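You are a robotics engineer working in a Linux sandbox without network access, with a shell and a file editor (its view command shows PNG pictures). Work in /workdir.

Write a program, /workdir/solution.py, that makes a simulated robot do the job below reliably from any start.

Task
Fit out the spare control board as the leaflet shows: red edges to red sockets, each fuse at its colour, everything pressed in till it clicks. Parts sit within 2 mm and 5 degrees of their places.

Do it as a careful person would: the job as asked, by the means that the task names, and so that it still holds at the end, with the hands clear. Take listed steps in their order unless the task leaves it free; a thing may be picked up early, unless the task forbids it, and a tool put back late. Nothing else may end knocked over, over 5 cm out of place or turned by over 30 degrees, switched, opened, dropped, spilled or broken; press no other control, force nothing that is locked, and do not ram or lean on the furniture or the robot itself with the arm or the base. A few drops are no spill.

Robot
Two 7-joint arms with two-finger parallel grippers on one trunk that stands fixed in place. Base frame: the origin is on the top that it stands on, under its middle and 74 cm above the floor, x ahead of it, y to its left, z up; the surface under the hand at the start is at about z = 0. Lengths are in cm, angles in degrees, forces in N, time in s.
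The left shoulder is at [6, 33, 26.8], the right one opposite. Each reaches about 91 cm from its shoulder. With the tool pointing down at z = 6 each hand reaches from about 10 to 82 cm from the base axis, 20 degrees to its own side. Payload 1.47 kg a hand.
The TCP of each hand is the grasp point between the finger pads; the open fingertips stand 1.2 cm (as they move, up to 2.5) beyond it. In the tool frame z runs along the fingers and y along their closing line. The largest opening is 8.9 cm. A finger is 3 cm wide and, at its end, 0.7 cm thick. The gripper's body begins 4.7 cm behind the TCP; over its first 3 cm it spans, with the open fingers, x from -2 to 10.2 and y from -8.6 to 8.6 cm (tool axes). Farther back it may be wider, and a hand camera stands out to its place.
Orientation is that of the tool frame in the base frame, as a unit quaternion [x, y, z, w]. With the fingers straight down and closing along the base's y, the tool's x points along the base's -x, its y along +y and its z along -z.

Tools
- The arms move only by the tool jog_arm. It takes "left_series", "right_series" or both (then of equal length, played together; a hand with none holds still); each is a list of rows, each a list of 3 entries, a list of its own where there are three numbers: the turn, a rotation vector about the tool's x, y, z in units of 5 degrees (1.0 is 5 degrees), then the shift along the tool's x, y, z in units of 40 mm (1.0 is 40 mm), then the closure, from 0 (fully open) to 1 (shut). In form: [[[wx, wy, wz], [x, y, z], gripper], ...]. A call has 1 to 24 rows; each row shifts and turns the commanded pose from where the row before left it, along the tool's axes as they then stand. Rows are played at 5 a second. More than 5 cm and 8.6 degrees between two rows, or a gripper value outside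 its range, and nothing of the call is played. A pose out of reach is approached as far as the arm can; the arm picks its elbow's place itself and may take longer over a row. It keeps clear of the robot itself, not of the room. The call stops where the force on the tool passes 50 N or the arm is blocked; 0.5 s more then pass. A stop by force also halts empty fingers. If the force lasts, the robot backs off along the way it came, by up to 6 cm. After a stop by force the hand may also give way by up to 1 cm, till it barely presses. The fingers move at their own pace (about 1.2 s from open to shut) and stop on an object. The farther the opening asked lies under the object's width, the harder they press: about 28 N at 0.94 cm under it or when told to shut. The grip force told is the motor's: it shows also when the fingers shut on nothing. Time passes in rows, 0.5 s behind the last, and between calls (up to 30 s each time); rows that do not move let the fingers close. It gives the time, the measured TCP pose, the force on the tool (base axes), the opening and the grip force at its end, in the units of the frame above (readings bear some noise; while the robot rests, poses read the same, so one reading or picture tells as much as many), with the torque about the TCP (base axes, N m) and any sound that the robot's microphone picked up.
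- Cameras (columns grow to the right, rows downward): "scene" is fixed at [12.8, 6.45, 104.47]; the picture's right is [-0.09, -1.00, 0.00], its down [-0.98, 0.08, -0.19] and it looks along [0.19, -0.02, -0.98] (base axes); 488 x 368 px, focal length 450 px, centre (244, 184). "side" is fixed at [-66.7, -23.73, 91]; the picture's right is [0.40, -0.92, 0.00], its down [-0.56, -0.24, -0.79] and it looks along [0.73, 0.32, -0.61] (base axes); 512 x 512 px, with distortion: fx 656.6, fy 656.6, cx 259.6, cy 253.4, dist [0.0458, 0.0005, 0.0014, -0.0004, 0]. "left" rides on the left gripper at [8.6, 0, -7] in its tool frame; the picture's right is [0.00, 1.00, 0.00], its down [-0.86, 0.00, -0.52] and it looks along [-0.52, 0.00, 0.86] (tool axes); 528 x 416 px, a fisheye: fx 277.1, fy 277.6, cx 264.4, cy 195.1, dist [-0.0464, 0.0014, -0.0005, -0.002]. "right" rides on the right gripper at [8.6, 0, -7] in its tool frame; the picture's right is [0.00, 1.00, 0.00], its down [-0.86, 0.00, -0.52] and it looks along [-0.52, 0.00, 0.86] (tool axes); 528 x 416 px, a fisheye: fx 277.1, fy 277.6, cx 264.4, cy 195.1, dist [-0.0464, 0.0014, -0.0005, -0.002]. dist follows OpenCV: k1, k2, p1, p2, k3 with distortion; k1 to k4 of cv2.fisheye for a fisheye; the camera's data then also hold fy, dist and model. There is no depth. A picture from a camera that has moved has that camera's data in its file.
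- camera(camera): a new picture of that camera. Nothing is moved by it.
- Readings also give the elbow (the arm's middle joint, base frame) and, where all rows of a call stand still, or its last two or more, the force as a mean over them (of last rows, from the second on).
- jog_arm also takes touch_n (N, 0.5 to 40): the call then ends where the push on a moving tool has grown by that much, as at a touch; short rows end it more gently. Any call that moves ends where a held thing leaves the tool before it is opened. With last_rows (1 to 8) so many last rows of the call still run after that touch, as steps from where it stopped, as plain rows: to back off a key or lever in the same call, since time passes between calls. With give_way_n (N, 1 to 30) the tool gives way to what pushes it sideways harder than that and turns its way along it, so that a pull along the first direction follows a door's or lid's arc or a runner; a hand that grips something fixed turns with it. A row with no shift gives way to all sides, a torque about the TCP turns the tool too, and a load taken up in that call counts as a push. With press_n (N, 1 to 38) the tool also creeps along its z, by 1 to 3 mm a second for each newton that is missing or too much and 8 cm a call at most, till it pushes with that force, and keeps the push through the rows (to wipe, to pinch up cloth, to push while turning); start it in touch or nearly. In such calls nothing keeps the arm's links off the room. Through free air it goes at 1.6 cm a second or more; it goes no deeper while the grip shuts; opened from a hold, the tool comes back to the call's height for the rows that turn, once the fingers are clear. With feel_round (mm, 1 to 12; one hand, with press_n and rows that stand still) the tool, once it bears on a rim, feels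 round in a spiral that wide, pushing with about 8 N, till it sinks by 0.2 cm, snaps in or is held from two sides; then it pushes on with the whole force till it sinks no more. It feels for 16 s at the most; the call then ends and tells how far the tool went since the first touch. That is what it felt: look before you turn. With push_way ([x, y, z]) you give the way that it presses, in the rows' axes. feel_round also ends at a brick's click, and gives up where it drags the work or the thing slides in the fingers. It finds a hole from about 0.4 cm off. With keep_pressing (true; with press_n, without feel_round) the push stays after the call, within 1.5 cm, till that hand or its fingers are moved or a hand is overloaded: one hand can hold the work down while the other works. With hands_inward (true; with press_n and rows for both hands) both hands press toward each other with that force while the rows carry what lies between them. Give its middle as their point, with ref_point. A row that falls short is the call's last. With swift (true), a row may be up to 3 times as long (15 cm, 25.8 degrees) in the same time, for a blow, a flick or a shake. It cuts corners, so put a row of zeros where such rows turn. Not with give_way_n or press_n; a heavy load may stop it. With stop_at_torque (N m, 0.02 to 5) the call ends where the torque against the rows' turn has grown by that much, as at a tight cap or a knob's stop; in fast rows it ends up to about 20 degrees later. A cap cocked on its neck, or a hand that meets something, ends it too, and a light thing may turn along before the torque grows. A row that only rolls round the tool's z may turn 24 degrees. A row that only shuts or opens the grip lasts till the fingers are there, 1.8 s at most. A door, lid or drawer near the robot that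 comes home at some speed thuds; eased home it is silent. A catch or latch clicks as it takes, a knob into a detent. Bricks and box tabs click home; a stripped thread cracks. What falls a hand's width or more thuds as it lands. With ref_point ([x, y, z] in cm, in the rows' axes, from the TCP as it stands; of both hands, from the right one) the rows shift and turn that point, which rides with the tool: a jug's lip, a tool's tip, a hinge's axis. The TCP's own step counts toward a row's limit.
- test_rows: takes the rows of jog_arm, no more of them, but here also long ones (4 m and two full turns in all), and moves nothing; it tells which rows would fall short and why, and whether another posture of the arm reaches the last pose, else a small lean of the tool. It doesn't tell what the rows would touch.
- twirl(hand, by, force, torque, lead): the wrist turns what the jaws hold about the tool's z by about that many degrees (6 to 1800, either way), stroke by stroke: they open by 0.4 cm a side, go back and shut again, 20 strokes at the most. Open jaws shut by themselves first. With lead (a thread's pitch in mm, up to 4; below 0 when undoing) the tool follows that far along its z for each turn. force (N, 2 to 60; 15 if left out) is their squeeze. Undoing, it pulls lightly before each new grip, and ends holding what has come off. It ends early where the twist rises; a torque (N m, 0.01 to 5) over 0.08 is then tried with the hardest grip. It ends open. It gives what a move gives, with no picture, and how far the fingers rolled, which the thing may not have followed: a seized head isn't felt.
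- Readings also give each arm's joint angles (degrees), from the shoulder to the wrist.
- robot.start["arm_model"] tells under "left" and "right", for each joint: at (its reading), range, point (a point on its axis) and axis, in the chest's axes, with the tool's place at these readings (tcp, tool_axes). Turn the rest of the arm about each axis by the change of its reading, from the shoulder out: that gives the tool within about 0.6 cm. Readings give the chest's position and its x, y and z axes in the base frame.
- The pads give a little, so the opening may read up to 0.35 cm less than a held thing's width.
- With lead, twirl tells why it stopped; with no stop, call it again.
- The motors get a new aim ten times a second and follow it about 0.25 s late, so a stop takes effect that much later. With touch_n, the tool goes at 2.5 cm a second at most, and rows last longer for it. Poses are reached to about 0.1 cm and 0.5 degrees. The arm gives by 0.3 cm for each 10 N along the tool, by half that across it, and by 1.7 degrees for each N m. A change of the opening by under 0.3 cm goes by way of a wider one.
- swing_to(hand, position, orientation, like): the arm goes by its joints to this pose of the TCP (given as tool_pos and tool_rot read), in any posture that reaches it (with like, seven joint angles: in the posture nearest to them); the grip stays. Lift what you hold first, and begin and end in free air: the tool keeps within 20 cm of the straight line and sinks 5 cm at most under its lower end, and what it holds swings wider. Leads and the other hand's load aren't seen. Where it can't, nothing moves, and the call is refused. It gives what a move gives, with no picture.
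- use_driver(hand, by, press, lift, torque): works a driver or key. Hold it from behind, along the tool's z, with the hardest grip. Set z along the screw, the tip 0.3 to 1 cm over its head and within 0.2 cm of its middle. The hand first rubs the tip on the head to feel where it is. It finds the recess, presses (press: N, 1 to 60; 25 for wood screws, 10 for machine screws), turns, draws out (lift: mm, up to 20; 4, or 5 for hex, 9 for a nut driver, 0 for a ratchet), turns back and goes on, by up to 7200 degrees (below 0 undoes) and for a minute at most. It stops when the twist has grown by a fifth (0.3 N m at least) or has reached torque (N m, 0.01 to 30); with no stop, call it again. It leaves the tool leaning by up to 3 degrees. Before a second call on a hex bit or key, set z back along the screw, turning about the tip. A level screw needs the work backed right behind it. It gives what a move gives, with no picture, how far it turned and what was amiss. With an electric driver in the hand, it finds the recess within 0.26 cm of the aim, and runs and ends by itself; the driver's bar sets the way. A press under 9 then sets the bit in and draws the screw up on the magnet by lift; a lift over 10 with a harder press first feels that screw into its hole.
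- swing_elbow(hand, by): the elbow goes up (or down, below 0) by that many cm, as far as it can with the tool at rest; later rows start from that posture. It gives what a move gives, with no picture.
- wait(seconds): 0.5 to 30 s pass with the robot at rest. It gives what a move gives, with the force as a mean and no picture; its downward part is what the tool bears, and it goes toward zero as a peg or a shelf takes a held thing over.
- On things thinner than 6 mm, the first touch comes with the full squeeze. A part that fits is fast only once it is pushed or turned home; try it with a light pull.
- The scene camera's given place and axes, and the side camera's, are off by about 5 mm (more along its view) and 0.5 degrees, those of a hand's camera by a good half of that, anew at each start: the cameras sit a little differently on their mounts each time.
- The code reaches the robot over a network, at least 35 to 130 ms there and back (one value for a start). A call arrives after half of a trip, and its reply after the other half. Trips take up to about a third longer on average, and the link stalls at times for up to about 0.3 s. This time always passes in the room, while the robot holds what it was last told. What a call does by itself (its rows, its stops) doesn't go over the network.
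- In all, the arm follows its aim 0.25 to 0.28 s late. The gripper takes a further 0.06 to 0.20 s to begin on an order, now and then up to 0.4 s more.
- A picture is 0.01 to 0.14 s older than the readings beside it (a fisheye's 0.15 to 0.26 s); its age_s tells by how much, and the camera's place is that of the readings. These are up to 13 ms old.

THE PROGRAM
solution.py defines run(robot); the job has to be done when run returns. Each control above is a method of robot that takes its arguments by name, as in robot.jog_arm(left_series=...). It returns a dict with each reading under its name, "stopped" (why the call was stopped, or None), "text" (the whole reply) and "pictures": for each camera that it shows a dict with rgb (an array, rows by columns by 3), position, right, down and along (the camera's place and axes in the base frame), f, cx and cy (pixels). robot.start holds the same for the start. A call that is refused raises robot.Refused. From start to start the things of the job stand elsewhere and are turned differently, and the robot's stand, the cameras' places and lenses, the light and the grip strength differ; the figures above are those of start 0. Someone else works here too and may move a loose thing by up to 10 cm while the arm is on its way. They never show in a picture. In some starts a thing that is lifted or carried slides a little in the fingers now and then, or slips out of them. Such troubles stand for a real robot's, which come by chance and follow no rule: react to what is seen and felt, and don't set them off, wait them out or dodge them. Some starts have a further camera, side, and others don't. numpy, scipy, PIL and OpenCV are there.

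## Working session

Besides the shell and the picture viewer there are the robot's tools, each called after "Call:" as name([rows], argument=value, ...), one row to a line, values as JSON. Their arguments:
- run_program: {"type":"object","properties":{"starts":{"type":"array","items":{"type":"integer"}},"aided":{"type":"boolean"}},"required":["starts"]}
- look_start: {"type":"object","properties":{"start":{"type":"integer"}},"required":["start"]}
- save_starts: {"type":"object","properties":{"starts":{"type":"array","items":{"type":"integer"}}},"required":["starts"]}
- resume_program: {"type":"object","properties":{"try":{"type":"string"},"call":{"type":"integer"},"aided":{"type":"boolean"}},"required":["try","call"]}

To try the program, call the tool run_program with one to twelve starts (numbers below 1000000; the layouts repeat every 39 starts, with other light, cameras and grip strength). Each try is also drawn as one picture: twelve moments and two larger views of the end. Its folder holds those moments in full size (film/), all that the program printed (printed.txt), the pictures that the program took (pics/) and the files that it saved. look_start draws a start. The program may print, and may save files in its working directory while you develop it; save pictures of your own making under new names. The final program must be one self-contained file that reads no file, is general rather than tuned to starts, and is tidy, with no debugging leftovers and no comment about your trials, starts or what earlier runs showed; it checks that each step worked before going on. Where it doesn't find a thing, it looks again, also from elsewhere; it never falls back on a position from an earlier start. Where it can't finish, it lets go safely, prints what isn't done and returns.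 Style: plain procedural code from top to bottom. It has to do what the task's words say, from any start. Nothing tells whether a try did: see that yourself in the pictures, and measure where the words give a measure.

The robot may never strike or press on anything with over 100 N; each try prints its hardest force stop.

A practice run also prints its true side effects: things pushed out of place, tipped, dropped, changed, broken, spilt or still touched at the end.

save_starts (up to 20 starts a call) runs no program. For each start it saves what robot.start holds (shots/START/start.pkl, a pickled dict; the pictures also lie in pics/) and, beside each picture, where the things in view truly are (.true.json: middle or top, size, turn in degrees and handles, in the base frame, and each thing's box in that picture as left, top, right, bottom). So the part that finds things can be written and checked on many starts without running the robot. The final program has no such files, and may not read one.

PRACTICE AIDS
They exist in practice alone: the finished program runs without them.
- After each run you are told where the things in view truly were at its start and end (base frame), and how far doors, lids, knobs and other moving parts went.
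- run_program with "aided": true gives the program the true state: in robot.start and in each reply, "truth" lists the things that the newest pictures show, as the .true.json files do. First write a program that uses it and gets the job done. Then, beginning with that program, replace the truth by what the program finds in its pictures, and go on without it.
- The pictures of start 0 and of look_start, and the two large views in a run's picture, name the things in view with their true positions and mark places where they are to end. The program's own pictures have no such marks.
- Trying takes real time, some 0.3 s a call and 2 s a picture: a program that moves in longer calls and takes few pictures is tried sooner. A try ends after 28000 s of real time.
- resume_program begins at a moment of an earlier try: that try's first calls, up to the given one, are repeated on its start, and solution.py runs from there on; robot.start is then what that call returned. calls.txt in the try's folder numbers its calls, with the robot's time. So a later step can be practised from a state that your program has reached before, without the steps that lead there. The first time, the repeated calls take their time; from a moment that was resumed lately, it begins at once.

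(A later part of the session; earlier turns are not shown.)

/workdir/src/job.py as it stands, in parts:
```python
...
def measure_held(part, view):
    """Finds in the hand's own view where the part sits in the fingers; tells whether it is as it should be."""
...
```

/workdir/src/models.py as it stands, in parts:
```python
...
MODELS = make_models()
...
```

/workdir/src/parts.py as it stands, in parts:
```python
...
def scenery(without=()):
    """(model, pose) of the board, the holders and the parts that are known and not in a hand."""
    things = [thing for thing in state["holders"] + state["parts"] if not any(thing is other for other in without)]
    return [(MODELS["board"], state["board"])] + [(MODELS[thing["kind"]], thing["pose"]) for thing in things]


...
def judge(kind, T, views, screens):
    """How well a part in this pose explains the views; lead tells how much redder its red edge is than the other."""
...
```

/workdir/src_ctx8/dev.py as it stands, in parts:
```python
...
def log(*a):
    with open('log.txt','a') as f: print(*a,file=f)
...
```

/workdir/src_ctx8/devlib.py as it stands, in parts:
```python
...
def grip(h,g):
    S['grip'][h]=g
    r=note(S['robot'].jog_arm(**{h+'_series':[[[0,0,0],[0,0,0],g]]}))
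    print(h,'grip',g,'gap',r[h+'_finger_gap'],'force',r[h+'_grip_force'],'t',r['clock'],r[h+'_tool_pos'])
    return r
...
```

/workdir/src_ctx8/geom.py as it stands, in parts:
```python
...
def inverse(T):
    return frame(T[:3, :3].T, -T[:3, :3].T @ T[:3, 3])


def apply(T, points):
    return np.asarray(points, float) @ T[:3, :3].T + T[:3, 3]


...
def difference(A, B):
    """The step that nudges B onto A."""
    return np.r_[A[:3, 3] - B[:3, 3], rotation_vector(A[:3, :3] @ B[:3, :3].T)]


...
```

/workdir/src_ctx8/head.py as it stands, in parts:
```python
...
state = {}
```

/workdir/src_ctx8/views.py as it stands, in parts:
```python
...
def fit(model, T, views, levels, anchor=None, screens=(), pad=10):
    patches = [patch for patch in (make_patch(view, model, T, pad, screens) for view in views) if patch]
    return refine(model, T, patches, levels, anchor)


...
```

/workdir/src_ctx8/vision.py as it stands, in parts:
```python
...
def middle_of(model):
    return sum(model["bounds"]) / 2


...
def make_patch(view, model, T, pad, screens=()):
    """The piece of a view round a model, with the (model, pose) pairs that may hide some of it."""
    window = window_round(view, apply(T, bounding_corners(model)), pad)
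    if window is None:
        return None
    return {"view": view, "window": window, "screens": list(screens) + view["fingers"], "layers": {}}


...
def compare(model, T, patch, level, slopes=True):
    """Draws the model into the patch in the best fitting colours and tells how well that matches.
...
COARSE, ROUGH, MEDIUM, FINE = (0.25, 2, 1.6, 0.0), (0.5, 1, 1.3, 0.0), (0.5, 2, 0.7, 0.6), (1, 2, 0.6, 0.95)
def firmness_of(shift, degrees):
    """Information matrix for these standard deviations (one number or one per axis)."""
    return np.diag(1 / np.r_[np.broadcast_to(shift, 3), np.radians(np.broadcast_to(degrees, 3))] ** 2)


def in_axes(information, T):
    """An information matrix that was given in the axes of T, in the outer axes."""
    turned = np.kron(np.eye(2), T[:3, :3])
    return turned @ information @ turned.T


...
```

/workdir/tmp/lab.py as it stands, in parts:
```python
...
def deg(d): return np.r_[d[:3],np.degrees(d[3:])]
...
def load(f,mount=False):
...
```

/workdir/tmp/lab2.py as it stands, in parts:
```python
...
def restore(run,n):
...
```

```bash
cd /workdir && cat > tmp/h4.py <<'EOF'
exec(open('/workdir/tmp/lab2.py').read())
out=[]
runs=sorted(os.path.basename(d) for r in sys.argv[2:] for d in glob.glob(f'/workdir/runs/{r}'))
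for run in runs:
    L=open(f'/workdir/runs/{run}/log.txt').read().splitlines(); k=0; pushed=False
    for i,l in enumerate(L):
        if l.startswith('PLAN'): k=0; pushed=False; grip=re.findall(r'grip \d,(\d)',l)
        if 'pushed' in l: pushed=True
        m=re.search(r'held change.*was \[err (-?\d+),(-?\d+),(-?\d+) tilt (\d+)/(\d+)',l)
        if not m: continue
        k+=1; n=int(L[i-1].split()[1]) if L[i-1].startswith('  pic') else None
        if n is None: continue
        d=pickle.load(open(f'/workdir/runs/{run}/v{n:03d}.pkl','rb')); part=d['state']['held'][d['cam']]
        if 'fuse' in part['kind'] : continue
        V=restore(run,n); part=state['held'][V['name']]; kind=part['kind']; model=MODELS[kind]; tool=V['tool']; B=state['board'][:3,:3]
        known=tool@part['in_hand']; mid=middle_of(model); screens=scenery()
        truth=apply(known,mid)-B@np.array([int(x) for x in m.groups()[:3]])/100
        def er(T): return np.r_[(apply(T,mid)-truth)@B,np.degrees(np.arccos(min(1,T[2,2])))]
        got={}
        def trace(name,a,r): got['T']=tool@r[0]; got['slid']=r[1]; got['v']=r[2]
        measure_held(dict(part),V)
        tight=30*in_axes(firmness_of([0.06,0.04,0.06],[1,1.5,1]),tool)
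        T0=fit(model,known,[V],[(MEDIUM,2),(FINE,4)],(known,tight),screens)[0]
        patch=make_patch(V,model,known,20,screens)
        def cs(T):
            rs=[compare(model,T,patch,lv,False) for lv in(MEDIUM,FINE)]
            return [x for r in rs for x in ((r['cost'],r['gain'],r['contrast']) if r else (np.nan,)*3)]
        out.append(dict(run=run,n=n,k=k,pushed=pushed,kind=kind,grip=grip[-1] if grip else '?',tilt=int(m[5]),was=er(known),A=er(got['T']),T0=er(T0),cA=cs(got['T']),c0=cs(T0),ck=cs(known),slid=got['slid'],vA=got['v'],v0=judge(kind,T0,[V],screens),dA=deg(difference(inverse(tool)@got['T'],part['in_hand'])),d0=deg(difference(inverse(tool)@T0,part['in_hand']))))
    pickle.dump(out,open(sys.argv[1],'wb'))
EOF
time (python tmp/h4.py tmp/ha.pkl '027_start*' '023_start1*' & python tmp/h4.py tmp/hb.pkl '023_start2*' '023_start3*'; wait)
```

```text
real	0m49.008s
user	1m10.262s
sys	0m1.062s
```

```bash
cd /workdir && cat > tmp/h5.py <<'EOF'
import pickle,numpy as np,sys
np.set_printoptions(precision=2,suppress=True,linewidth=200)
R=pickle.load(open('/workdir/tmp/ha.pkl','rb'))+pickle.load(open('/workdir/tmp/hb.pkl','rb'))
def e(r,k): return np.r_[r[k][:3],r[k][3]-r['tilt']]
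for kind in ('driver','terminal','radio','host','fan'):
    S=[r for r in R if kind in r['kind'] and r['k']==1]
    print(kind,len(S),'first', *[f"{k} rms {np.sqrt(np.mean([e(r,k)**2 for r in S],0))}" for k in('was','A','T0')])
print()
for r in R:
    big=np.abs(r['dA'][3:]).max()>3.5 or np.linalg.norm(r['A'][:3]-r['T0'][:3])>0.12
    if big and not r['pushed'] and r['k']==1:
        f=lambda k:'%d,%d,%d/%d'%(*np.round(100*r[k][:3]),round(r[k][3]))
        print(r['run'][:3],r['run'][9:],r['n'],r['kind'][:4],'true',r['tilt'],'was',f('was'),'A',f('A'),'T0',f('T0'),'cost %.2f %.2f'%(r['cA'][0]/r['c0'][0],r['cA'][3]/r['c0'][3]),'sh %.2f>%.2f fi %.2f>%.2f hue %.2f>%.2f'%(r['v0']['share'],r['vA']['share'],r['v0']['fine'],r['vA']['fine'],r['v0']['hue'],r['vA']['hue']))
EOF
python tmp/h5.py
```

```text
driver 44 first was rms [0.06 0.09 0.09 2.  ] A rms [0.06 0.11 0.07 2.58] T0 rms [0.06 0.08 0.09 1.99]
terminal 8 first was rms [0.11 0.06 0.18 0.46] A rms [0.12 0.05 0.17 1.83] T0 rms [0.11 0.05 0.17 0.67]
radio 20 first was rms [0.06 0.13 0.11 2.6 ] A rms [0.05 0.15 0.12 2.28] T0 rms [0.05 0.12 0.1  2.27]
host 19 first was rms [0.06 0.11 0.13 1.53] A rms [0.05 0.18 0.11 4.21] T0 rms [0.05 0.09 0.11 1.15]
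fan 17 first was rms [0.08 0.06 0.07 0.3 ] A rms [0.05 0.05 0.04 0.71] T0 rms [0.05 0.05 0.04 0.57]

023 10 32 axis true 0 was 0,20,0/0 A 0,41,-1/12 T0 -1,19,1/0 cost 1.02 0.97 sh 0.36>0.12 fi 0.42>0.42 hue 0.94>0.94
023 12 54 axis true 1 was 4,8,25/0 A 3,25,16/3 T0 4,6,23/1 cost 0.87 0.81 sh 0.37>0.57 fi 0.38>0.67 hue 0.93>0.93
023 12 104 extr true 178 was 1,4,36/180 A -7,11,8/178 T0 0,3,32/180 cost 0.73 0.70 sh 0.80>0.93 fi 0.61>0.86 hue 0.91>0.91
023 12 110 extr true 13 was 9,10,3/0 A 9,1,-15/4 T0 9,8,5/0 cost 0.98 1.01 sh 0.63>0.68 fi 0.36>0.36 hue 0.94>0.94
023 12 116 extr true 0 was 5,1,-6/0 A 5,-11,-7/4 T0 5,0,-6/0 cost 0.99 0.98 sh 0.35>0.39 fi 0.34>0.37 hue 0.94>0.94
027 0 25 radi true 1 was -4,-23,-1/0 A -3,-34,-1/4 T0 -4,-28,1/0 cost 1.03 0.96 sh 0.60>0.53 fi 0.48>0.53 hue 0.50>0.50
027 10 27 radi true 0 was 6,-3,-1/0 A 6,16,0/5 T0 6,0,3/1 cost 0.93 1.06 sh 0.90>0.87 fi 0.73>0.62 hue 0.66>0.66
027 12 29 radi true 1 was -2,-3,12/0 A 0,-8,21/6 T0 -1,0,10/1 cost 0.99 0.97 sh 0.96>0.95 fi 0.90>0.89 hue 0.50>0.50
027 30 41 host true 2 was -7,-11,2/0 A -8,-57,6/17 T0 -8,-10,-1/1 cost 0.79 1.33 sh 0.22>0.50 fi 0.50>0.35 hue 0.51>0.16
027 30 47 host true 2 was -12,22,35/0 A -9,34,22/1 T0 -10,20,28/2 cost 0.98 0.92 sh 0.63>0.70 fi 0.33>0.43 hue 0.62>0.83
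027 4 33 host true 4 was -9,-20,33/0 A -10,-3,34/14 T0 -10,-20,28/1 cost 0.84 1.16 sh 0.69>0.62 fi 0.32>0.16 hue 0.87>0.87
023 21 110 term true 0 was 0,13,33/0 A -10,10,32/5 T0 -5,10,32/1 cost 0.94 0.99 sh 0.77>0.82 fi 0.55>0.55 hue 0.95>0.95
023 26 99 radi true 3 was -3,0,-4/0 A -5,12,-2/2 T0 -5,-1,-6/1 cost 0.94 1.01 sh 0.92>0.93 fi 0.81>0.79 hue 0.58>0.55
023 30 39 axis true 1 was -13,4,-2/0 A -13,-11,-1/1 T0 -11,5,-3/1 cost 0.99 1.14 sh 0.76>0.78 fi 0.59>0.51 hue 0.94>0.94
023 30 98 radi true 9 was 0,4,-21/0 A -7,-21,-20/6 T0 -5,-1,-17/1 cost 0.84 0.80 sh 0.88>0.92 fi 0.60>0.79 hue 0.49>0.50
023 35 43 axis true 1 was 10,-3,-1/1 A 10,-14,0/1 T0 10,0,-3/1 cost 0.95 1.15 sh 0.69>0.72 fi 0.58>0.49 hue 0.94>0.94
```

```bash
cd /workdir && sed -i "s/if big and not r\['pushed'\] and r\['k'\]==1:/if (big or abs(e(r,'was')[3])>5) and r['k']>1:/; s/^for kind in.*/for kind in ():/" tmp/h5.py && python tmp/h5.py | sed 's/ hue.*//'
```

```text
023 10 33 axis true 11 was 2,36,1/0 A 2,25,0/5 T0 2,34,2/0 cost 0.96 0.96 sh 0.34>0.44 fi 0.06>0.16
023 10 105 radi true 17 was -5,-14,-20/0 A 5,-26,-21/3 T0 1,-14,-20/1 cost 0.98 0.82 sh 0.54>0.57 fi 0.10>0.50
023 10 106 radi true 14 was 7,-31,-17/0 A 8,-39,-17/2 T0 8,-31,-17/0 cost 0.86 0.99 sh 0.58>0.56 fi 0.52>0.55
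023 10 107 radi true 16 was 5,-34,-16/0 A 5,-40,-16/0 T0 5,-35,-17/0 cost 0.96 0.97 sh 0.55>0.57 fi 0.60>0.61
023 10 108 radi true 16 was 3,-40,-20/0 A 3,-44,-20/1 T0 3,-40,-21/0 cost 0.94 0.99 sh 0.57>0.54 fi 0.61>0.63
023 12 56 axis true 14 was 7,45,-10/0 A 7,22,-7/8 T0 7,44,-6/1 cost 1.00 1.00 sh 0.56>0.60 fi 0.57>0.58
023 12 57 axis true 8 was 3,23,-11/1 A 2,6,-12/6 T0 2,22,-7/1 cost 0.98 0.96 sh 0.80>0.82 fi 0.57>0.60
023 12 111 extr true 10 was -3,-8,-19/0 A -1,-23,-12/8 T0 -3,-9,-18/0 cost 0.95 0.86 sh 0.31>0.66 fi 0.26>0.62
027 0 26 radi true 5 was -3,-31,1/0 A -3,-18,1/12 T0 -3,-29,0/0 cost 0.90 0.84 sh 0.54>0.65 fi 0.49>0.72
027 10 28 radi true 4 was 3,8,0/1 A 3,-1,1/3 T0 3,7,-3/0 cost 0.98 0.92 sh 0.91>0.93 fi 0.78>0.85
027 12 30 radi true 7 was 4,-5,24/0 A 4,-6,25/1 T0 4,-5,25/0 cost 0.98 1.01 sh 0.92>0.92 fi 0.85>0.85
027 12 31 radi true 7 was 4,-9,20/0 A 4,-12,24/2 T0 4,-9,20/0 cost 0.98 1.02 sh 0.90>0.90 fi 0.81>0.80
027 12 32 radi true 8 was 1,-12,25/0 A 1,-50,-1/23 T0 1,-12,26/0 cost 0.43 0.77 sh 0.59>0.88 fi 0.47>0.70
027 12 33 radi true 17 was -2,-21,-30/0 A -2,-20,-31/4 T0 -2,-24,-32/1 cost 0.90 0.94 sh 0.68>0.72 fi -0.15>0.15
027 12 34 radi true 12 was -1,-30,-29/0 A -1,-30,-29/0 T0 -1,-30,-29/0 cost 1.00 1.00 sh 0.67>0.67 fi 0.16>0.16
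027 30 42 host true 19 was -10,-55,-10/0 A -11,-51,-8/1 T0 -11,-53,-9/0 cost 0.99 1.00 sh 0.13>0.03 fi -0.07>-0.07
027 30 43 host true 19 was 17,-51,-8/0 A -2,-12,1/1 T0 17,-52,-10/0 cost 1.27 0.94 sh 0.26>0.61 fi -0.12>0.25
027 30 50 host true 9 was -4,32,-9/1 A -3,20,-9/4 T0 -3,30,-10/1 cost 1.00 0.97 sh 0.74>0.69 fi 0.56>0.57
027 4 34 host true 13 was -4,2,31/2 A -3,-6,29/9 T0 -4,4,28/1 cost 0.94 0.91 sh 0.43>0.60 fi 0.22>0.38
023 21 111 term true 5 was -7,5,28/0 A -24,6,29/6 T0 -11,6,23/0 cost 0.84 0.80 sh 0.52>0.69 fi 0.31>0.54
023 21 145 host true 5 was -6,-7,-9/0 A -3,4,-1/5 T0 -3,-4,-1/0 cost 1.05 0.97 sh 0.47>0.52 fi 0.39>0.45
023 26 112 host true 5 was -8,3,8/0 A -2,-6,8/4 T0 -3,2,4/1 cost 0.95 0.96 sh 0.59>0.65 fi 0.55>0.59
023 30 40 axis true 1 was -8,-16,3/1 A -4,0,3/2 T0 -7,-16,3/1 cost 0.82 0.85 sh 0.66>0.76 fi 0.58>0.61
023 30 99 radi true 7 was -6,-14,-22/0 A -7,-15,-22/1 T0 -7,-14,-22/1 cost 1.01 0.99 sh 0.90>0.90 fi 0.80>0.80
023 35 99 radi true 16 was -8,-3,-18/0 A 2,28,-6/2 T0 -3,-4,-19/1 cost 0.82 0.79 sh 0.62>0.85 fi 0.10>0.77
023 35 100 radi true 15 was -2,27,-3/0 A -2,25,-3/1 T0 -2,26,-3/0 cost 1.01 1.00 sh 0.88>0.87 fi 0.78>0.78
023 35 101 radi true 14 was 5,26,-3/0 A 4,25,-3/1 T0 5,25,-3/0 cost 1.01 1.00 sh 0.85>0.84 fi 0.78>0.77
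```

```bash
cd /workdir; ls; wc -l src/*.py; cat mk.py
```

```text
mk.py
pics
runs
shots
solution.py
src
src_ctx3
src_ctx4
src_ctx5
src_ctx6
src_ctx7
src_ctx8
start0
tmp
   272 src/arm.py
    76 src/dev.py
    44 src/dev2.py
    67 src/devlib.py
    24 src/e1.py
    35 src/e2.py
    20 src/e3.py
    30 src/e4.py
    15 src/e5.py
    20 src/e6.py
    26 src/e7.py
    42 src/e8.py
    32 src/ex.py
   289 src/finding.py
   100 src/geom.py
   126 src/grasp.py
     9 src/head.py
   363 src/job.py
   149 src/models.py
   142 src/motion.py
   221 src/parts.py
   238 src/plan.py
    56 src/pmodels.py
   134 src/search.py
   136 src/views.py
   238 src/vision.py
    14 src/x1.py
    22 src/x2.py
    35 src/x3.py
    21 src/x4.py
    18 src/x5.py
     1 src/x6.py
  3015 total
import sys,re
FILES='head geom models arm motion vision views search parts grasp plan finding job'.split()
final='final' in sys.argv
src=''.join(open(f'/workdir/src/{f}.py').read().rstrip()+'\n\n\n' for f in FILES+([] if final else ['dev']+sys.argv[1:]))
if final: src=re.sub(r'^ *trace\(.*\)\n','',src,flags=re.M).rstrip()+'\n'
open('/workdir/solution.py','w').write(src); compile(src,'s','exec'); print(len(src.splitlines()),'lines')
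```

```bash
cd /workdir; cat src/head.py src/geom.py src/models.py src/arm.py
```

```text
import time

import cv2
import numpy as np
from scipy.ndimage import gaussian_filter
from scipy.spatial.transform import Rotation

state = {}

# ---------------------------------------------------------------- geometry

UP = np.array([0.0, 0.0, 1.0])
POINT_DOWN = np.diag([-1.0, 1.0, -1.0])


def unit(v):
    return np.asarray(v, float) / (np.linalg.norm(v) + 1e-12)


def turn(axis, degrees):
    axis = np.eye(3)["xyz".index(axis)] if isinstance(axis, str) else unit(axis)
    return cv2.Rodrigues(axis * np.radians(degrees))[0]


def frame(rot=None, pos=(0, 0, 0)):
    T = np.eye(4)
    T[:3, :3] = np.eye(3) if rot is None else rot
    T[:3, 3] = pos
    return T


def inverse(T):
    return frame(T[:3, :3].T, -T[:3, :3].T @ T[:3, 3])


def apply(T, points):
    return np.asarray(points, float) @ T[:3, :3].T + T[:3, 3]


def shifted(T, by):
    return frame(T[:3, :3], T[:3, 3] + by)


def rotation_vector(rot):
    return Rotation.from_matrix(rot).as_rotvec()


def nudged(T, step):
    """T shifted by step[:3] and turned about its own origin by step[3:], both in the outer axes."""
    return frame(cv2.Rodrigues(np.array(step[3:], float))[0] @ T[:3, :3], T[:3, 3] + step[:3])


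def difference(A, B):
    """The step that nudges B onto A."""
    return np.r_[A[:3, 3] - B[:3, 3], rotation_vector(A[:3, :3] @ B[:3, :3].T)]


def apart(A, B):
    step = difference(A, B)
    return np.linalg.norm(step[:3]), np.degrees(np.linalg.norm(step[3:]))


def heading(T, axis=0):
    return np.degrees(np.arctan2(T[1, axis], T[0, axis]))


# ---------------------------------------------------------------- cameras


def camera_frame(picture):
    u, _, vt = np.linalg.svd(np.column_stack([picture["right"], picture["down"], picture["along"]]))
    return frame(u @ vt, picture["position"])


def lens_of(picture):
    return {"f": np.array([picture["f"], picture.get("fy", picture["f"])]),
            "centre": np.array([picture["cx"], picture["cy"]]),
            "dist": np.array(picture.get("dist", np.zeros(5)), float),
            "fisheye": picture.get("model") == "fisheye"}


def project(lens, points):
    """Pixels of points given in the camera's frame."""
    points = np.asarray(points, float)
    k = lens["dist"]
    if lens["fisheye"]:
        radius = np.hypot(points[..., 0], points[..., 1]) + 1e-9
        angle = np.minimum(np.arctan2(radius, points[..., 2]), 1.45)
        a2 = angle * angle
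        scale = angle * (1 + a2 * (k[0] + a2 * (k[1] + a2 * (k[2] + a2 * k[3])))) / radius
        flat = points[..., :2] * scale[..., None]
    else:
        flat = points[..., :2] / np.maximum(points[..., 2:], 1e-3)
        r2 = np.minimum((flat ** 2).sum(-1, keepdims=True), 4.0)
        flat = flat * (1 + r2 * (k[0] + r2 * k[1]))
    return flat * lens["f"] + lens["centre"]


def rays(lens, pixels):
    """Unit directions, in the camera's frame, through these pixels."""
    flat = (np.asarray(pixels, float) - lens["centre"]) / lens["f"]
    radius = np.hypot(flat[..., 0], flat[..., 1]) + 1e-9
    k = lens["dist"] if lens["fisheye"] else np.r_[lens["dist"][:2], 0, 0]
    a = radius
    for _ in range(6):
        a2 = np.minimum(a * a, 2.2)
        a = radius / (1 + a2 * (k[0] + a2 * (k[1] + a2 * (k[2] + a2 * k[3]))))
    angle = a if lens["fisheye"] else np.arctan(a)
    return np.concatenate([flat * (np.sin(angle) / radius)[..., None], np.cos(angle)[..., None]], -1)
# ---------------------------------------------------------------- the things, as boxes (cm)
# Each part has its origin under its middle at the tips of its pins, with its red edge toward -x.
# The board's x runs to the right as seen from its front, its y toward the leaflet.

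COLOURS = {
    "blue": (0.14, 0.2, 0.7), "gold": (0.7, 0.47, 0.06), "sky": (0.13, 0.42, 0.72), "yellow": (0.8, 0.65, 0.1),
    "red": (0.68, 0.14, 0.14), "green": (0.2, 0.58, 0.25), "plug": (0.12, 0.4, 0.15), "purple": (0.25, 0.17, 0.45),
    "orange": (0.7, 0.28, 0.07), "white": (0.7, 0.7, 0.68), "black": (0.1, 0.1, 0.1), "steel": (0.65, 0.65, 0.65),
    "pin": (0.55, 0.4, 0.15), "solder": (0.7, 0.6, 0.35), "red hole": (0.25, 0.03, 0.03),
    "black hole": (0.03, 0.03, 0.03), "chip": (0.16, 0.16, 0.16), "pcb": (0.1, 0.32, 0.2),
    "rust": (0.4, 0.16, 0.05), "shade": (0.2, 0.2, 0.2), "plate": (0.38, 0.39, 0.41), "grey": (0.56, 0.56, 0.57), "paper": (0.72, 0.7, 0.66)}
PITCH, PLATE_TOP, PCB_TOP, SOCKET_TOP = 0.254, 0.6, 1.56, 2.39
DRIVER_XS = (-5.7, -3.6, -1.5, 0.6, 2.7)
FUSE_YS = (-0.8, -2.4, -4.0)
DRIVERS = {"axis driver": "blue", "extruder driver": "gold"}
FUSES = {"red": "red fuse", "sky": "blue fuse", "yellow": "yellow fuse"}
# The board's pin sockets: (colour, x, y, pins).
SOCKETS = ([(colour, x + side, 2.5, 8) for x in DRIVER_XS for colour, side in (("red", -0.635), ("black", 0.635))]
           + [("red", -6.2, -2.6, 13), ("black", -1.6, -2.6, 10), ("red", 0.81, -2.6, 7), ("black", 2.59, -2.6, 7)])


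def block(material, x, y, width, depth, z0, z1):
    return (material, x - width / 2, x + width / 2, y - depth / 2, y + depth / 2, z0, z1)


def spaced(count, pitch):
    return (np.arange(count) - (count - 1) / 2) * pitch


def ring(material, x, y, width, depth, wall, z0, z1):
    return ([block(material, x + side * (width - wall) / 2, y, wall, depth, z0, z1) for side in (-1, 1)]
            + [block(material, x, y + side * (depth - wall) / 2, width, wall, z0, z1) for side in (-1, 1)])


def module_boxes(colour, width, depth, edge, row_x, pins):
    """A small circuit board with a red edge, standing on a red and a black row of pins."""
    boxes = [block(colour, 0, 0, width, depth, 0.85, 1.0), block("red", (edge - width) / 2, 0, edge, depth, 1.0, 1.005)]
    for material, x, count in zip(("red", "black"), (-row_x, row_x), pins):
        boxes.append(block(material, x, 0, 0.24, count * PITCH - 0.01, 0.6, 0.85))
        for y in spaced(count, PITCH):
            boxes += [block("pin", x, y, 0.045, 0.045, 0, 0.6), block("solder", x, y, 0.08, 0.08, 1.0, 1.03)]
    return boxes


def heatsink_boxes(colour, floor, width, depth, top, fins):
    return ([block(floor, 0, 0, width, depth, 1.0, 1.29)]
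            + [block(colour, x, 0, 0.094, depth, 1.29, top) for x in spaced(fins, (width - 0.094) / (fins - 1))])


def board_boxes():
    boxes = [block("plate", 0.11, 0, 19.92, 13.14, 0, 0.58), block("pcb", 0.11, 0, 16.42, 10.45, 1.4, PCB_TOP),
             block("shade", 0.11, 0, 16, 10, 0.58, 1.4)]
    for colour, x, y, pins in SOCKETS:
        length = pins * PITCH + 0.135
        boxes += ring(colour, x, y, 0.39, length, 0.08, PCB_TOP, SOCKET_TOP)
        boxes += [block(colour, x, y + rib, 0.38, 0.06, PCB_TOP, SOCKET_TOP - 0.07) for rib in spaced(pins - 1, PITCH)]
        boxes.append(block(colour + " hole", x, y, 0.37, length - 0.02, PCB_TOP, SOCKET_TOP - 0.09))
    boxes += [block("chip", x, 0.86, 0.5, 0.4, PCB_TOP, PCB_TOP + 0.03) for x in DRIVER_XS]
    for x in (-7.15, 4.15):
        boxes += ring("black", x, 2.5, 0.71, 2.78, 0.13, PCB_TOP, 2.18)
    boxes += ring("green", 6.3, 2.7, 2.49, 1.37, 0.11, PCB_TOP, 2.48) + [("green", 5.1, 5.75, 2.97, 3.35, PCB_TOP, 2.4)]
    for y, colour in zip(FUSE_YS, FUSES):
        boxes += ring("black", 6.2, y, 2.05, 0.65, 0.2, PCB_TOP, SOCKET_TOP)
        boxes += [block("black hole", 6.2, y, 2.0, 0.6, PCB_TOP, SOCKET_TOP - 0.05),
                  block(colour, 4.79, y, 0.6, 0.6, PCB_TOP, PCB_TOP + 0.01)]
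    return boxes


def make_model(boxes, solids=None):
    """A drawable model from rows of (material, x0, x1, y0, y1, z0, z1); solids are its coarser shape."""
    spans = np.array([box[1:] for box in boxes], float).reshape(-1, 3, 2)
    lo, hi = spans.min(2), spans.max(2)
    names = sorted({box[0] for box in boxes})
    coarse = np.array([box[1:] for box in solids or boxes], float).reshape(-1, 3, 2)
    return {"lo": lo, "hi": hi, "corners": lo[:, None] + SIGNS * (hi - lo)[:, None],
            "bounds": (lo.min(0), hi.max(0)), "names": names,
            "material": np.array([names.index(box[0]) for box in boxes]),
            "colours": np.array([COLOURS[name] for name in names], float),
            "centres": coarse.mean(2), "halves": np.ptp(coarse, axis=2) / 2}


def make_models():
    solid = lambda *sizes: block("", *sizes)
    models = {}
    for kind, colour in DRIVERS.items():
        models[kind] = make_model(
            module_boxes("white", 1.51, 2.02, 0.2, 0.635, (8, 8)) + heatsink_boxes(colour, colour, 1.09, 1.38, 2.18, 5),
            [solid(0, 0, 1.52, 2.03, 0.6, 1.0), solid(0, 0, 1.1, 1.4, 1.0, 2.2), solid(0, 0, 1.34, 1.86, 0, 0.6)])
    for colour, kind in FUSES.items():
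        models[kind] = make_model(
            [block(colour, 0, 0, 1.88, 0.48, 0.64, 1.81)] + [block("steel", x, 0, 0.5, 0.07, 0, 0.64) for x in (-0.47, 0.47)],
            [solid(0, 0, 1.9, 0.5, 0.64, 1.82), solid(0, 0, 1.46, 0.08, 0, 0.64)])
    models["terminal block"] = make_model(
        [block("green", 0, 0, 2.28, 1.28, 0.9, 2.24), ("plug", -0.5, 1.05, -0.485, 0.485, 0, 0.9),
         ("plug", -1.05, -0.5, -0.485, 0.17, 0, 0.9)]
        + [block("black", x, -0.64, 0.33, 0.01, 1.22, 1.71) for x in spaced(4, 0.51)]
        + [block("steel", x, 0.1, 0.25, 0.25, 2.24, 2.25) for x in spaced(4, 0.51)],
        [solid(0, 0, 2.3, 1.3, 0.9, 2.25), solid(0, 0, 2.1, 0.97, 0, 0.9)])
    models["radio module"] = make_model(
        module_boxes("black", 2.09, 2.8, 0.24, 0.89, (7, 7)) + [block("steel", 0, -0.3, 1.42, 1.74, 1.0, 1.42)],
        [solid(0, 0, 2.1, 2.8, 0.85, 1.0), solid(0, -0.3, 1.44, 1.76, 1.0, 1.42), solid(0, 0, 2.03, 1.8, 0, 0.85)])
    models["host module"] = make_model(
        module_boxes("purple", 5.49, 3.97, 0.31, 2.3, (13, 10)) + heatsink_boxes("steel", "plate", 3.39, 2.99, 2.1, 11),
        [solid(0, 0, 5.5, 4.0, 0.85, 1.0), solid(0, 0, 3.4, 3.0, 1.0, 2.1), solid(0, 0, 4.85, 3.3, 0, 0.85)])
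    fan = [block("orange", 0, 0, 11.88, 4.18, 2.73, 2.98), block("rust", 0, 0, 1.3, 4.16, 2.98, 2.985)]
    for side in (-1, 1):
        fan += [block("orange", side * 5.65, 0, 0.58, 4.18, 0.6, 2.73), block("orange", side * 5.65, 0, 0.3, 2.4, 0, 0.6),
                block("black", side * 2.6, 0, 3.98, 3.98, 2.98, 3.98)]
    models["fan bridge"] = make_model(fan)
    plate = block("grey", 0, 0, 17, 11, 0, PLATE_TOP)
    models["driver holder"] = make_model(
        [plate] + [block("grey", 2.78 * k, 2.8 if k % 2 else -2.8, 1.02, 1.8, 0.5, 1.38) for k in range(-2, 3)])
    models["module holder"] = make_model(
        [plate, block("grey", -3.85, 2.45, 4.3, 3, 0.5, 1.4), block("grey", 4.78, 2.45, 1.55, 2.2, 0.5, 1.4)]
        + [block("grey", 2.22 + x, -3.1, 2.3, 0.8, 0.5, 1.46) for x in spaced(3, 4.03)])
    models["board"] = make_model(
        board_boxes(),
        [solid(0.11, 0, 19.95, 13.15, 0, 0.65), solid(0.11, 0, 16.45, 10.45, 0.6, PCB_TOP + 0.03), solid(6.3, 2.7, 2.5, 1.4, 1, 2.48)]
        + [solid(x, y, 0.42, pins * PITCH + 0.14, 1, SOCKET_TOP) for _, x, y, pins in SOCKETS]
        + [solid(x, 2.5, 0.72, 2.8, 1, 2.2) for x in (-7.15, 4.15)]
        + [solid(6.2, y, 2.06, 0.66, 1, SOCKET_TOP) for y in FUSE_YS])
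    return models


SIGNS = np.array([[x, y, z] for x in (0, 1) for y in (0, 1) for z in (0, 1)])
MODELS = make_models()

BENCH = (make_model([("grey", -300, 300, -300, 300, -20, 0)]), np.eye(4))

# The ways to grip each kind: a box round its upright (width, depth, bottom, top), and the axes across which it is taken.
GRIPS = {**{kind: [(1.1, 1.4, 1.0, 2.2, "yx"), (1.52, 2.03, 0.6, 1.0, "yx"), (0.2, 1.0, 0, 2.18, "z")] for kind in DRIVERS},
         **{kind: [(1.9, 0.5, 0.64, 1.82, "xy"), (0.5, 0.08, 0, 1.82, "z")] for kind in FUSES.values()},
         "terminal block": [(2.3, 1.3, 0.9, 2.25, "xy"), (1.2, 0.5, 0, 2.25, "z")],
         "radio module": [(2.1, 2.8, 0.85, 1.0, "y"), (1.44, 1.2, 1.0, 1.42, "x")],
         "host module": [(3.4, 3.0, 1.0, 2.1, "yx"), (5.5, 4.0, 0.85, 1.0, "y")],
         "fan bridge": [(11.88, 4.18, 2.73, 2.98, "y")]}
# For passing a part from hand to hand: the first hand grips it below this height, the second above.
WAISTS = {**{kind: 1.42 for kind in DRIVERS}, **{kind: 1.2 for kind in FUSES.values()}, "terminal block": 1.55, "host module": 1.42}
# The leaflet's steps: kind, seated place on the board, and height of the rim that the pins meet first.
STEPS = ([("axis driver", (x, 2.5, 1.8), SOCKET_TOP) for x in DRIVER_XS[:4]]
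         + [("extruder driver", (DRIVER_XS[4], 2.5, 1.8), SOCKET_TOP)]
         + [(kind, (6.2, y, 1.75), SOCKET_TOP) for kind, y in zip(FUSES.values(), FUSE_YS)]
         + [("terminal block", (6.3, 2.7, 1.57), 2.48), ("radio module", (1.7, -2.6, 1.8), SOCKET_TOP),
            ("host module", (-3.9, -2.6, 1.8), SOCKET_TOP), ("fan bridge", (-1.5, 2.5, 1.58), 2.18)])
PLACES = {kind: place for kind, place, _ in STEPS}
COUNTS = {kind: sum(step[0] == kind for step in STEPS) for kind, _, _ in STEPS}
EITHER_WAY_ROUND = (*FUSES.values(), "fan bridge")
# Pins in rows can slip down beside their sockets, so these parts are fitted with the fingers closing across the rows.
ON_PIN_ROWS = (*DRIVERS, "radio module", "host module")
# ---------------------------------------------------------------- arms: kinematics and clearance

HANDS = ("left", "right")
# Balls (link, x, y, z, radius) that cover the right arm standing straight up, from its shoulder;
# the left arm is its mirror image.
ARM_BALLS = np.array([
    [2, 0, 8, 0, 6.0], [2, 0, 8, 9, 6.0], [2, 0, 0, 11, 5.8], [3, 0, 0, 20, 5.4], [3, 4.5, 0, 28.5, 5.6],
    [4, 5.3, -9, 29.3, 5.2], [4, 0, -8, 36, 5.2], [4, -2.5, 0, 39, 5.0], [4, -2.5, 0, 45, 4.6],
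    [5, -2.5, -2, 50, 4.4], [5, -2.5, -6.5, 54, 3.4], [5, -2.5, -7.5, 59, 3.4], [5, -2.5, -7, 63.5, 4.2],
    [6, -2.5, 0, 63.5, 4.8], [6, -6.5, 0, 63.5, 4.8], [6, -10.1, 0, 63, 4.8], [6, -10.1, 0, 69, 4.4]])
# Balls (x, y, z, radius) that cover the gripper's body, knuckles and camera, in the tool frame.
HAND_BALLS = np.array([
    [0, 0, -15, 4.4], [0, 0, -11.5, 4.2], [0, 3.2, -7.7, 3.0], [0, -3.2, -7.7, 3.0], [0, 0, -7.7, 3.0],
    [8.6, 0, -7.5, 1.9], [5.5, 0, -9, 1.6], [-4.0, 0, -9.8, 2.6],
    [0, 6.5, -5.5, 2.2], [0, -6.5, -5.5, 2.2]])
EASY_RANGE = np.array([[-160, 160], [-52, 70], [-85, 85], [40, 168], [-105, 105], [-50, 145], [-170, 170]])
JOINT_WEIGHTS = np.array([1, 1, 0.8, 0.8, 0.5, 0.5, 0.3])
TRUNK_BALLS = np.array([[0, 0, 3, 6], [4, 0, 9, 3.8], [-1, 0, 9, 5], [-6, 0, 9, 5]]
                       + [[-0.2 * (z - 10), 0, z, 3.0] for z in range(14, 95, 4)], float)


def read_arm_model(hand):
    """Joint axes and tool frame of the arm standing straight up, in the base frame."""
    model = state["readings"]["arm_model"][hand]
    chest = frame(np.array(state["readings"]["chest axes"]).T, state["readings"]["chest position"])
    points, axes, T = [], [], chest
    for point, axis, angle in zip(np.array(model["point"]), np.array(model["axis"]), model["at"]):
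        points.append(apply(T, point))
        axes.append(unit(T[:3, :3] @ axis))
        rot = turn(axis, -angle)
        T = T @ frame(rot, point - rot @ point)
    u, _, vt = np.linalg.svd(np.array(model["tool_axes"]).T)
    tool = T @ frame(u @ vt, model["tcp"])
    axes = np.array(axes)
    cross = np.cross(np.eye(3)[None], axes[:, None, :])
    links = np.r_[ARM_BALLS[:, 0], np.full(len(HAND_BALLS), 7)].astype(int) - 1
    mirror = [1, 1 if hand == "right" else -1, 1]
    centres = np.vstack([ARM_BALLS[:, 1:4] * mirror + points[0], apply(tool, HAND_BALLS[:, :3])])
    column = [np.r_[points[0][:2], z, 6.3] for z in (0, 6, 12, 18, 24, 28)] + [np.r_[points[0][:2] - [6.5, 0], 2.5, 3.6]]
    return {"points": np.array(points), "axes": axes, "cross": cross, "cross2": cross @ cross, "tool": tool,
            "range": np.array(model["range"]), "links": links, "centres": centres,
            "radii": np.r_[ARM_BALLS[:, 4], HAND_BALLS[:, 3]], "column": np.array(column)}


def link_frames(hand, joints):
    """For postures (n, 7): turns (n, 7, 3, 3) and shifts (n, 7, 3) of the links from the straight arm."""
    arm = state["arms"][hand]
    a = np.radians(np.atleast_2d(joints))[..., None, None]
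    own = np.eye(3) + np.sin(a) * arm["cross"] + (1 - np.cos(a)) * arm["cross2"]
    shift = arm["points"] - (own @ arm["points"][..., None])[..., 0]
    for i in range(1, 7):
        shift[:, i] = shift[:, i - 1] + (own[:, i - 1] @ shift[:, i, :, None])[..., 0]
        own[:, i] = own[:, i - 1] @ own[:, i]
    return own, shift


def tool_frames(hand, joints):
    rot, shift = link_frames(hand, joints)
    T = np.tile(np.eye(4), (len(rot), 1, 1))
    T[:, :3, :3], T[:, :3, 3] = rot[:, 6], shift[:, 6]
    return T @ state["arms"][hand]["tool"]


def solve_postures(hand, goals, seeds, rounds=30):
    """Postures near the seeds (n, 7) that put the tool at the goals, and which of them get there."""
    arm = state["arms"][hand]
    q = np.array(seeds, float).reshape(-1, 7)
    goals = np.broadcast_to(goals, (len(q), 4, 4))
    reached = np.zeros(len(q), bool)
    todo = np.arange(len(q))
    for _ in range(rounds):
        rot, shift = link_frames(hand, q[todo])
        tip = rot[:, 6] @ arm["tool"][:3, 3] + shift[:, 6]
        rest = goals[todo, :3, :3] @ (rot[:, 6] @ arm["tool"][:3, :3]).transpose(0, 2, 1)
        error = np.hstack([(goals[todo, :3, 3] - tip) / 30, rotation_vector(rest)])
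        size = np.linalg.norm(error, axis=1)
        reached[todo] = size < 0.002
        axes = (rot @ arm["axes"][..., None])[..., 0]
        points = (rot @ arm["points"][..., None])[..., 0] + shift
        J = np.concatenate([np.cross(axes, tip[:, None] - points) / 30, axes], 2)
        error *= np.minimum(1, 0.6 / (size + 1e-9))[:, None]
        step = J @ np.linalg.solve(J.transpose(0, 2, 1) @ J + 0.003 * np.eye(6), error[..., None])
        moved = q[todo] + np.degrees(step[..., 0])
        moved[:, ::2] = (moved[:, ::2] + 180) % 360 - 180
        moved[:, 1::2] = np.clip(moved[:, 1::2], arm["range"][1::2, 0], arm["range"][1::2, 1])
        q[todo] = moved
        todo = todo[size >= 0.002]
        if not len(todo):
            break
    return q, reached & (joint_margin(hand, q) > 0)


def joint_margin(hand, joints):
    limits = state["arms"][hand]["range"]
    return np.minimum(joints - limits[:, 0], limits[:, 1] - joints).min(-1)


def arm_balls(hand, joints):
    arm = state["arms"][hand]
    rot, shift = link_frames(hand, joints)
    return (rot[:, arm["links"]] @ arm["centres"][..., None])[..., 0] + shift[:, arm["links"]]


def box_distance(points, boxes):
    """Least signed distance of points (..., 3) from boxes given as (frame, half sizes)."""
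    least = np.full(points.shape[:-1], 99.0)
    for T, half in boxes:
        out = np.abs((points - T[:3, 3]) @ T[:3, :3]) - half
        least = np.minimum(least, np.linalg.norm(np.maximum(out, 0), axis=-1) + np.minimum(out.max(-1), 0))
    return least


def ball_gap(centres, radii, others):
    """Least gap between balls (n, k, 3) and fixed balls (m, 4)."""
    squared = (centres ** 2).sum(-1)[..., None] - 2 * centres @ others[:, :3].T + (others[:, :3] ** 2).sum(-1)
    return (np.sqrt(np.maximum(squared, 0)) - others[:, 3] - radii[:, None]).min((1, 2))


def other_hand(hand):
    return HANDS[1 - HANDS.index(hand)]


def joints_of(hand):
    return np.array(state["readings"][hand + "_joint angles"])


def clearances(hand, joints, extra=(), other=None):
    """Least gaps (cm) of the arm in these postures: from the bench and low things, from tall things, from the robot.

    extra holds further balls in the tool frame; other is the other arm's posture, if it counts.
    """
    arm = state["arms"][hand]
    joints = np.atleast_2d(joints)
    centres, radii, links = arm_balls(hand, joints), arm["radii"], arm["links"]
    if len(extra):
        extra = np.array(extra, float)
        tools = tool_frames(hand, joints)
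        more = (tools[:, None, :3, :3] @ extra[:, :3, None])[..., 0] + tools[:, None, :3, 3]
        centres, radii = np.concatenate([centres, more], 1), np.r_[radii, extra[:, 3]]
        links = np.r_[links, np.full(len(extra), 6)]
    below = centres[..., 2].copy()
    near = below - radii < 9
    below[near] = np.minimum(below[near], box_distance(centres[near], state["low boxes"]))
    own = [ball_gap(centres, radii, np.vstack([TRUNK_BALLS, state["arms"][other_hand(hand)]["column"]])) - 0.7,
           ball_gap(centres[:, links >= 4], radii[links >= 4], arm["column"]) - 1.2]
    for upper, lower in ((links == 1, links >= 4), (links == 2, links >= 5), ((links == 3) | (links == 4), links == 6)):
        between = np.linalg.norm(centres[:, upper, None] - centres[:, None, lower], axis=-1)
        own.append((between - radii[upper, None] - radii[lower]).min((1, 2)) - 1.5)
    if other is not None:
        name = other_hand(hand)
        balls = np.c_[arm_balls(name, other)[0], state["arms"][name]["radii"]]
        own.append(ball_gap(centres, radii, np.vstack([balls, np.r_[tool_frames(name, other)[0, :3, 3], 6.0]])) - 3)
    tall = (box_distance(centres, state["walls"]) - radii).min(1)
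    return np.c_[(below - radii).min(1), tall - state["wall margin"], np.min(own, 0)]


def travel_balls(hand):
    """Balls round the fingers and what they hold, for moves through free air."""
    half = state["readings"][hand + "_finger_gap"] / 2 + 0.4
    balls = [[0, half, 0.8, 2.2], [0, -half, 0.8, 2.2]]
    part = state["held"][hand]
    if part is not None:
        lo, hi = MODELS[part["kind"]]["bounds"]
        radius = np.linalg.norm((hi - lo)[1:]) / 2 + 0.3
        for x in np.linspace(lo[0], hi[0], 5)[[1, 3]]:
            balls.append(np.r_[apply(part["in_hand"], np.r_[x, (lo + hi)[1:] / 2]), radius])
    return np.array(balls)


def posture_cost(hand, joints, gaps):
    """Low for postures with room to spare, far from the joints' limits, with the elbow up and nothing twisted."""
    limits = state["arms"][hand]["range"]
    margins = np.minimum(joints - limits[:, 0], limits[:, 1] - joints)
    rot, shift = link_frames(hand, joints)
    elbow = (rot[:, 3] @ state["arms"][hand]["points"][3] + shift[:, 3])[:, 2]
    twisted = np.maximum(0, np.maximum(EASY_RANGE[:, 0] - joints, joints - EASY_RANGE[:, 1])).sum(1)
    return ((np.maximum(0, 1 - margins / 25) ** 2).sum(1) * 4 + np.maximum(0, 1 - gaps.min(1) / 4) ** 2 * 4
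            + np.maximum(0, 1 - np.abs(joints[:, 5]) / 25) ** 2 + twisted / 12
            + (56 - elbow) / 15 + (joints[:, 4] / 110) ** 2 + (joints[:, 2] / 110) ** 2)


def find_postures(hand, goals, extra=(), other=None, least_gap=0.6, seeds=24):
    """For each goal, the clear postures that reach it and their costs, best first."""
    arm = state["arms"][hand]
    goals = np.array(goals).reshape(-1, 4, 4)
    q = state["random"].normal([0, 10, 0, 110, 0, 50, 0], [35, 30, 40, 30, 55, 45, 130], (len(goals), seeds, 7))
    toward = goals[:, :3, 3] - 20 * goals[:, :3, 2] - arm["points"][0]
    q[..., 0] += (np.degrees(np.arctan2(toward[:, 1], toward[:, 0])) * arm["axes"][0, 2])[:, None]
    q[:, 0] = joints_of(hand)
    q = np.clip(q.reshape(-1, 7), arm["range"][:, 0], arm["range"][:, 1])
    q, good = solve_postures(hand, np.repeat(goals, seeds, 0), q)
    good &= joint_margin(hand, q) > 5
    cost = np.full(len(q), np.inf)
    if good.any():
        gaps = clearances(hand, q[good], extra, other)
        cost[good] = np.where(gaps.min(1) >= least_gap, posture_cost(hand, q[good], gaps), np.inf)
    found = []
    for postures, costs in zip(q.reshape(-1, seeds, 7), cost.reshape(-1, seeds)):
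        order = np.argsort(costs)[:np.isfinite(costs).sum()]
        found.append((postures[order], costs[order]))
    return found


def travel_gaps(hand, joints, zone):
    """The clearances for a move through free air; the edge of the zone, a box for the tool to stay in, counts as tall."""
    gaps = clearances(hand, joints, travel_balls(hand), joints_of(other_hand(hand)))
    if zone is not None:
        gaps[:, 1] = np.minimum(gaps[:, 1], np.maximum(4.5 - box_distance(tool_frames(hand, joints)[:, :3, 3], [zone]), 0))
    return gaps


def way_is_clear(hand, start, goal, ends):
    """Whether a straight joint move keeps off everything; near the ends of its path it may be as close as they are."""
    postures, end_gaps, zone = ends
    q = np.linspace(start, goal, 3 + int(np.abs((goal - start) * JOINT_WEIGHTS).max() / 2))
    from_ends = np.linalg.norm((q[:, None] - postures) * JOINT_WEIGHTS, axis=-1)[..., None]
    needed = np.minimum([2.5, 2.5, 1.5], (end_gaps - 0.4 + from_ends / 15).min(1))
    return bool((travel_gaps(hand, q, zone) >= needed).all())


def grow_trees(hand, ends):
    """A chain of postures from one end to the other, found by growing a random tree from each; or None."""
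    postures, random = ends[0], state["random"]
    trees = [[(q, None)] for q in postures]
    for tree, tool in zip(trees, tool_frames(hand, postures)):
        for rise in (5, 12, 22):
            q, good = solve_postures(hand, shifted(tool, rise * UP), tree[-1][0])
            if good[0] and way_is_clear(hand, tree[-1][0], q[0], ends):
                tree.append((q[0], len(tree) - 1))
    lowest, highest = np.minimum(EASY_RANGE[:, 0], postures.min(0)), np.maximum(EASY_RANGE[:, 1], postures.max(0))
    for attempt in range(700):
        tree, target = trees[attempt % 2], trees[1 - attempt % 2]
        if attempt >= 1:
            aim = postures[0] + (postures[1] - postures[0]) * random.uniform() + random.normal(0, 15 + attempt / 12, 7)
            aim = np.clip(aim, lowest, highest)
            near = int(np.argmin([np.linalg.norm((q - aim) * JOINT_WEIGHTS) for q, _ in tree]))
            step = aim - tree[near][0]
            aim = tree[near][0] + step * min(1, 50 / np.linalg.norm(step * JOINT_WEIGHTS))
            if not way_is_clear(hand, tree[near][0], aim, ends):
                continue
            tree.append((aim, near))
        near = int(np.argmin([np.linalg.norm((q - tree[-1][0]) * JOINT_WEIGHTS) for q, _ in target]))
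        if way_is_clear(hand, tree[-1][0], target[near][0], ends):
            halves = [[], []]
            for half, nodes, index in zip(halves, (tree, target), (len(tree) - 1, near)):
                while index is not None:
                    posture, index = nodes[index]
                    half.append(posture)
            return halves[attempt % 2][::-1] + halves[1 - attempt % 2]
    return None


def plan_path(hand, start, goal, zone):
    """Postures to pass, ending with the goal, such that straight joint moves between them are clear; or None."""
    ends = np.array([start, goal]), travel_gaps(hand, [start, goal], zone), zone
    if ends[1][1].min() < -0.5:
        return None
    chain = [start, goal] if way_is_clear(hand, start, goal, ends) else grow_trees(hand, ends)
    for share in (0.6, 0.5, 0.3, 0.2, 0) if chain else ():
        i = 1
        while i < len(chain) - 1:
            before, here, after = chain[i - 1:i + 2]
            if way_is_clear(hand, before, after, ends):
                del chain[i]
                continue
            chord = (after - before) * JOINT_WEIGHTS
            along = np.clip((here - before) * JOINT_WEIGHTS @ chord / (chord @ chord), 0, 1)
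            tighter = here + share * (before + along * (after - before) - here)
            if way_is_clear(hand, before, tighter, ends) and way_is_clear(hand, tighter, after, ends):
                chain[i] = tighter
            i += 1
    return chain and chain[1:]
```

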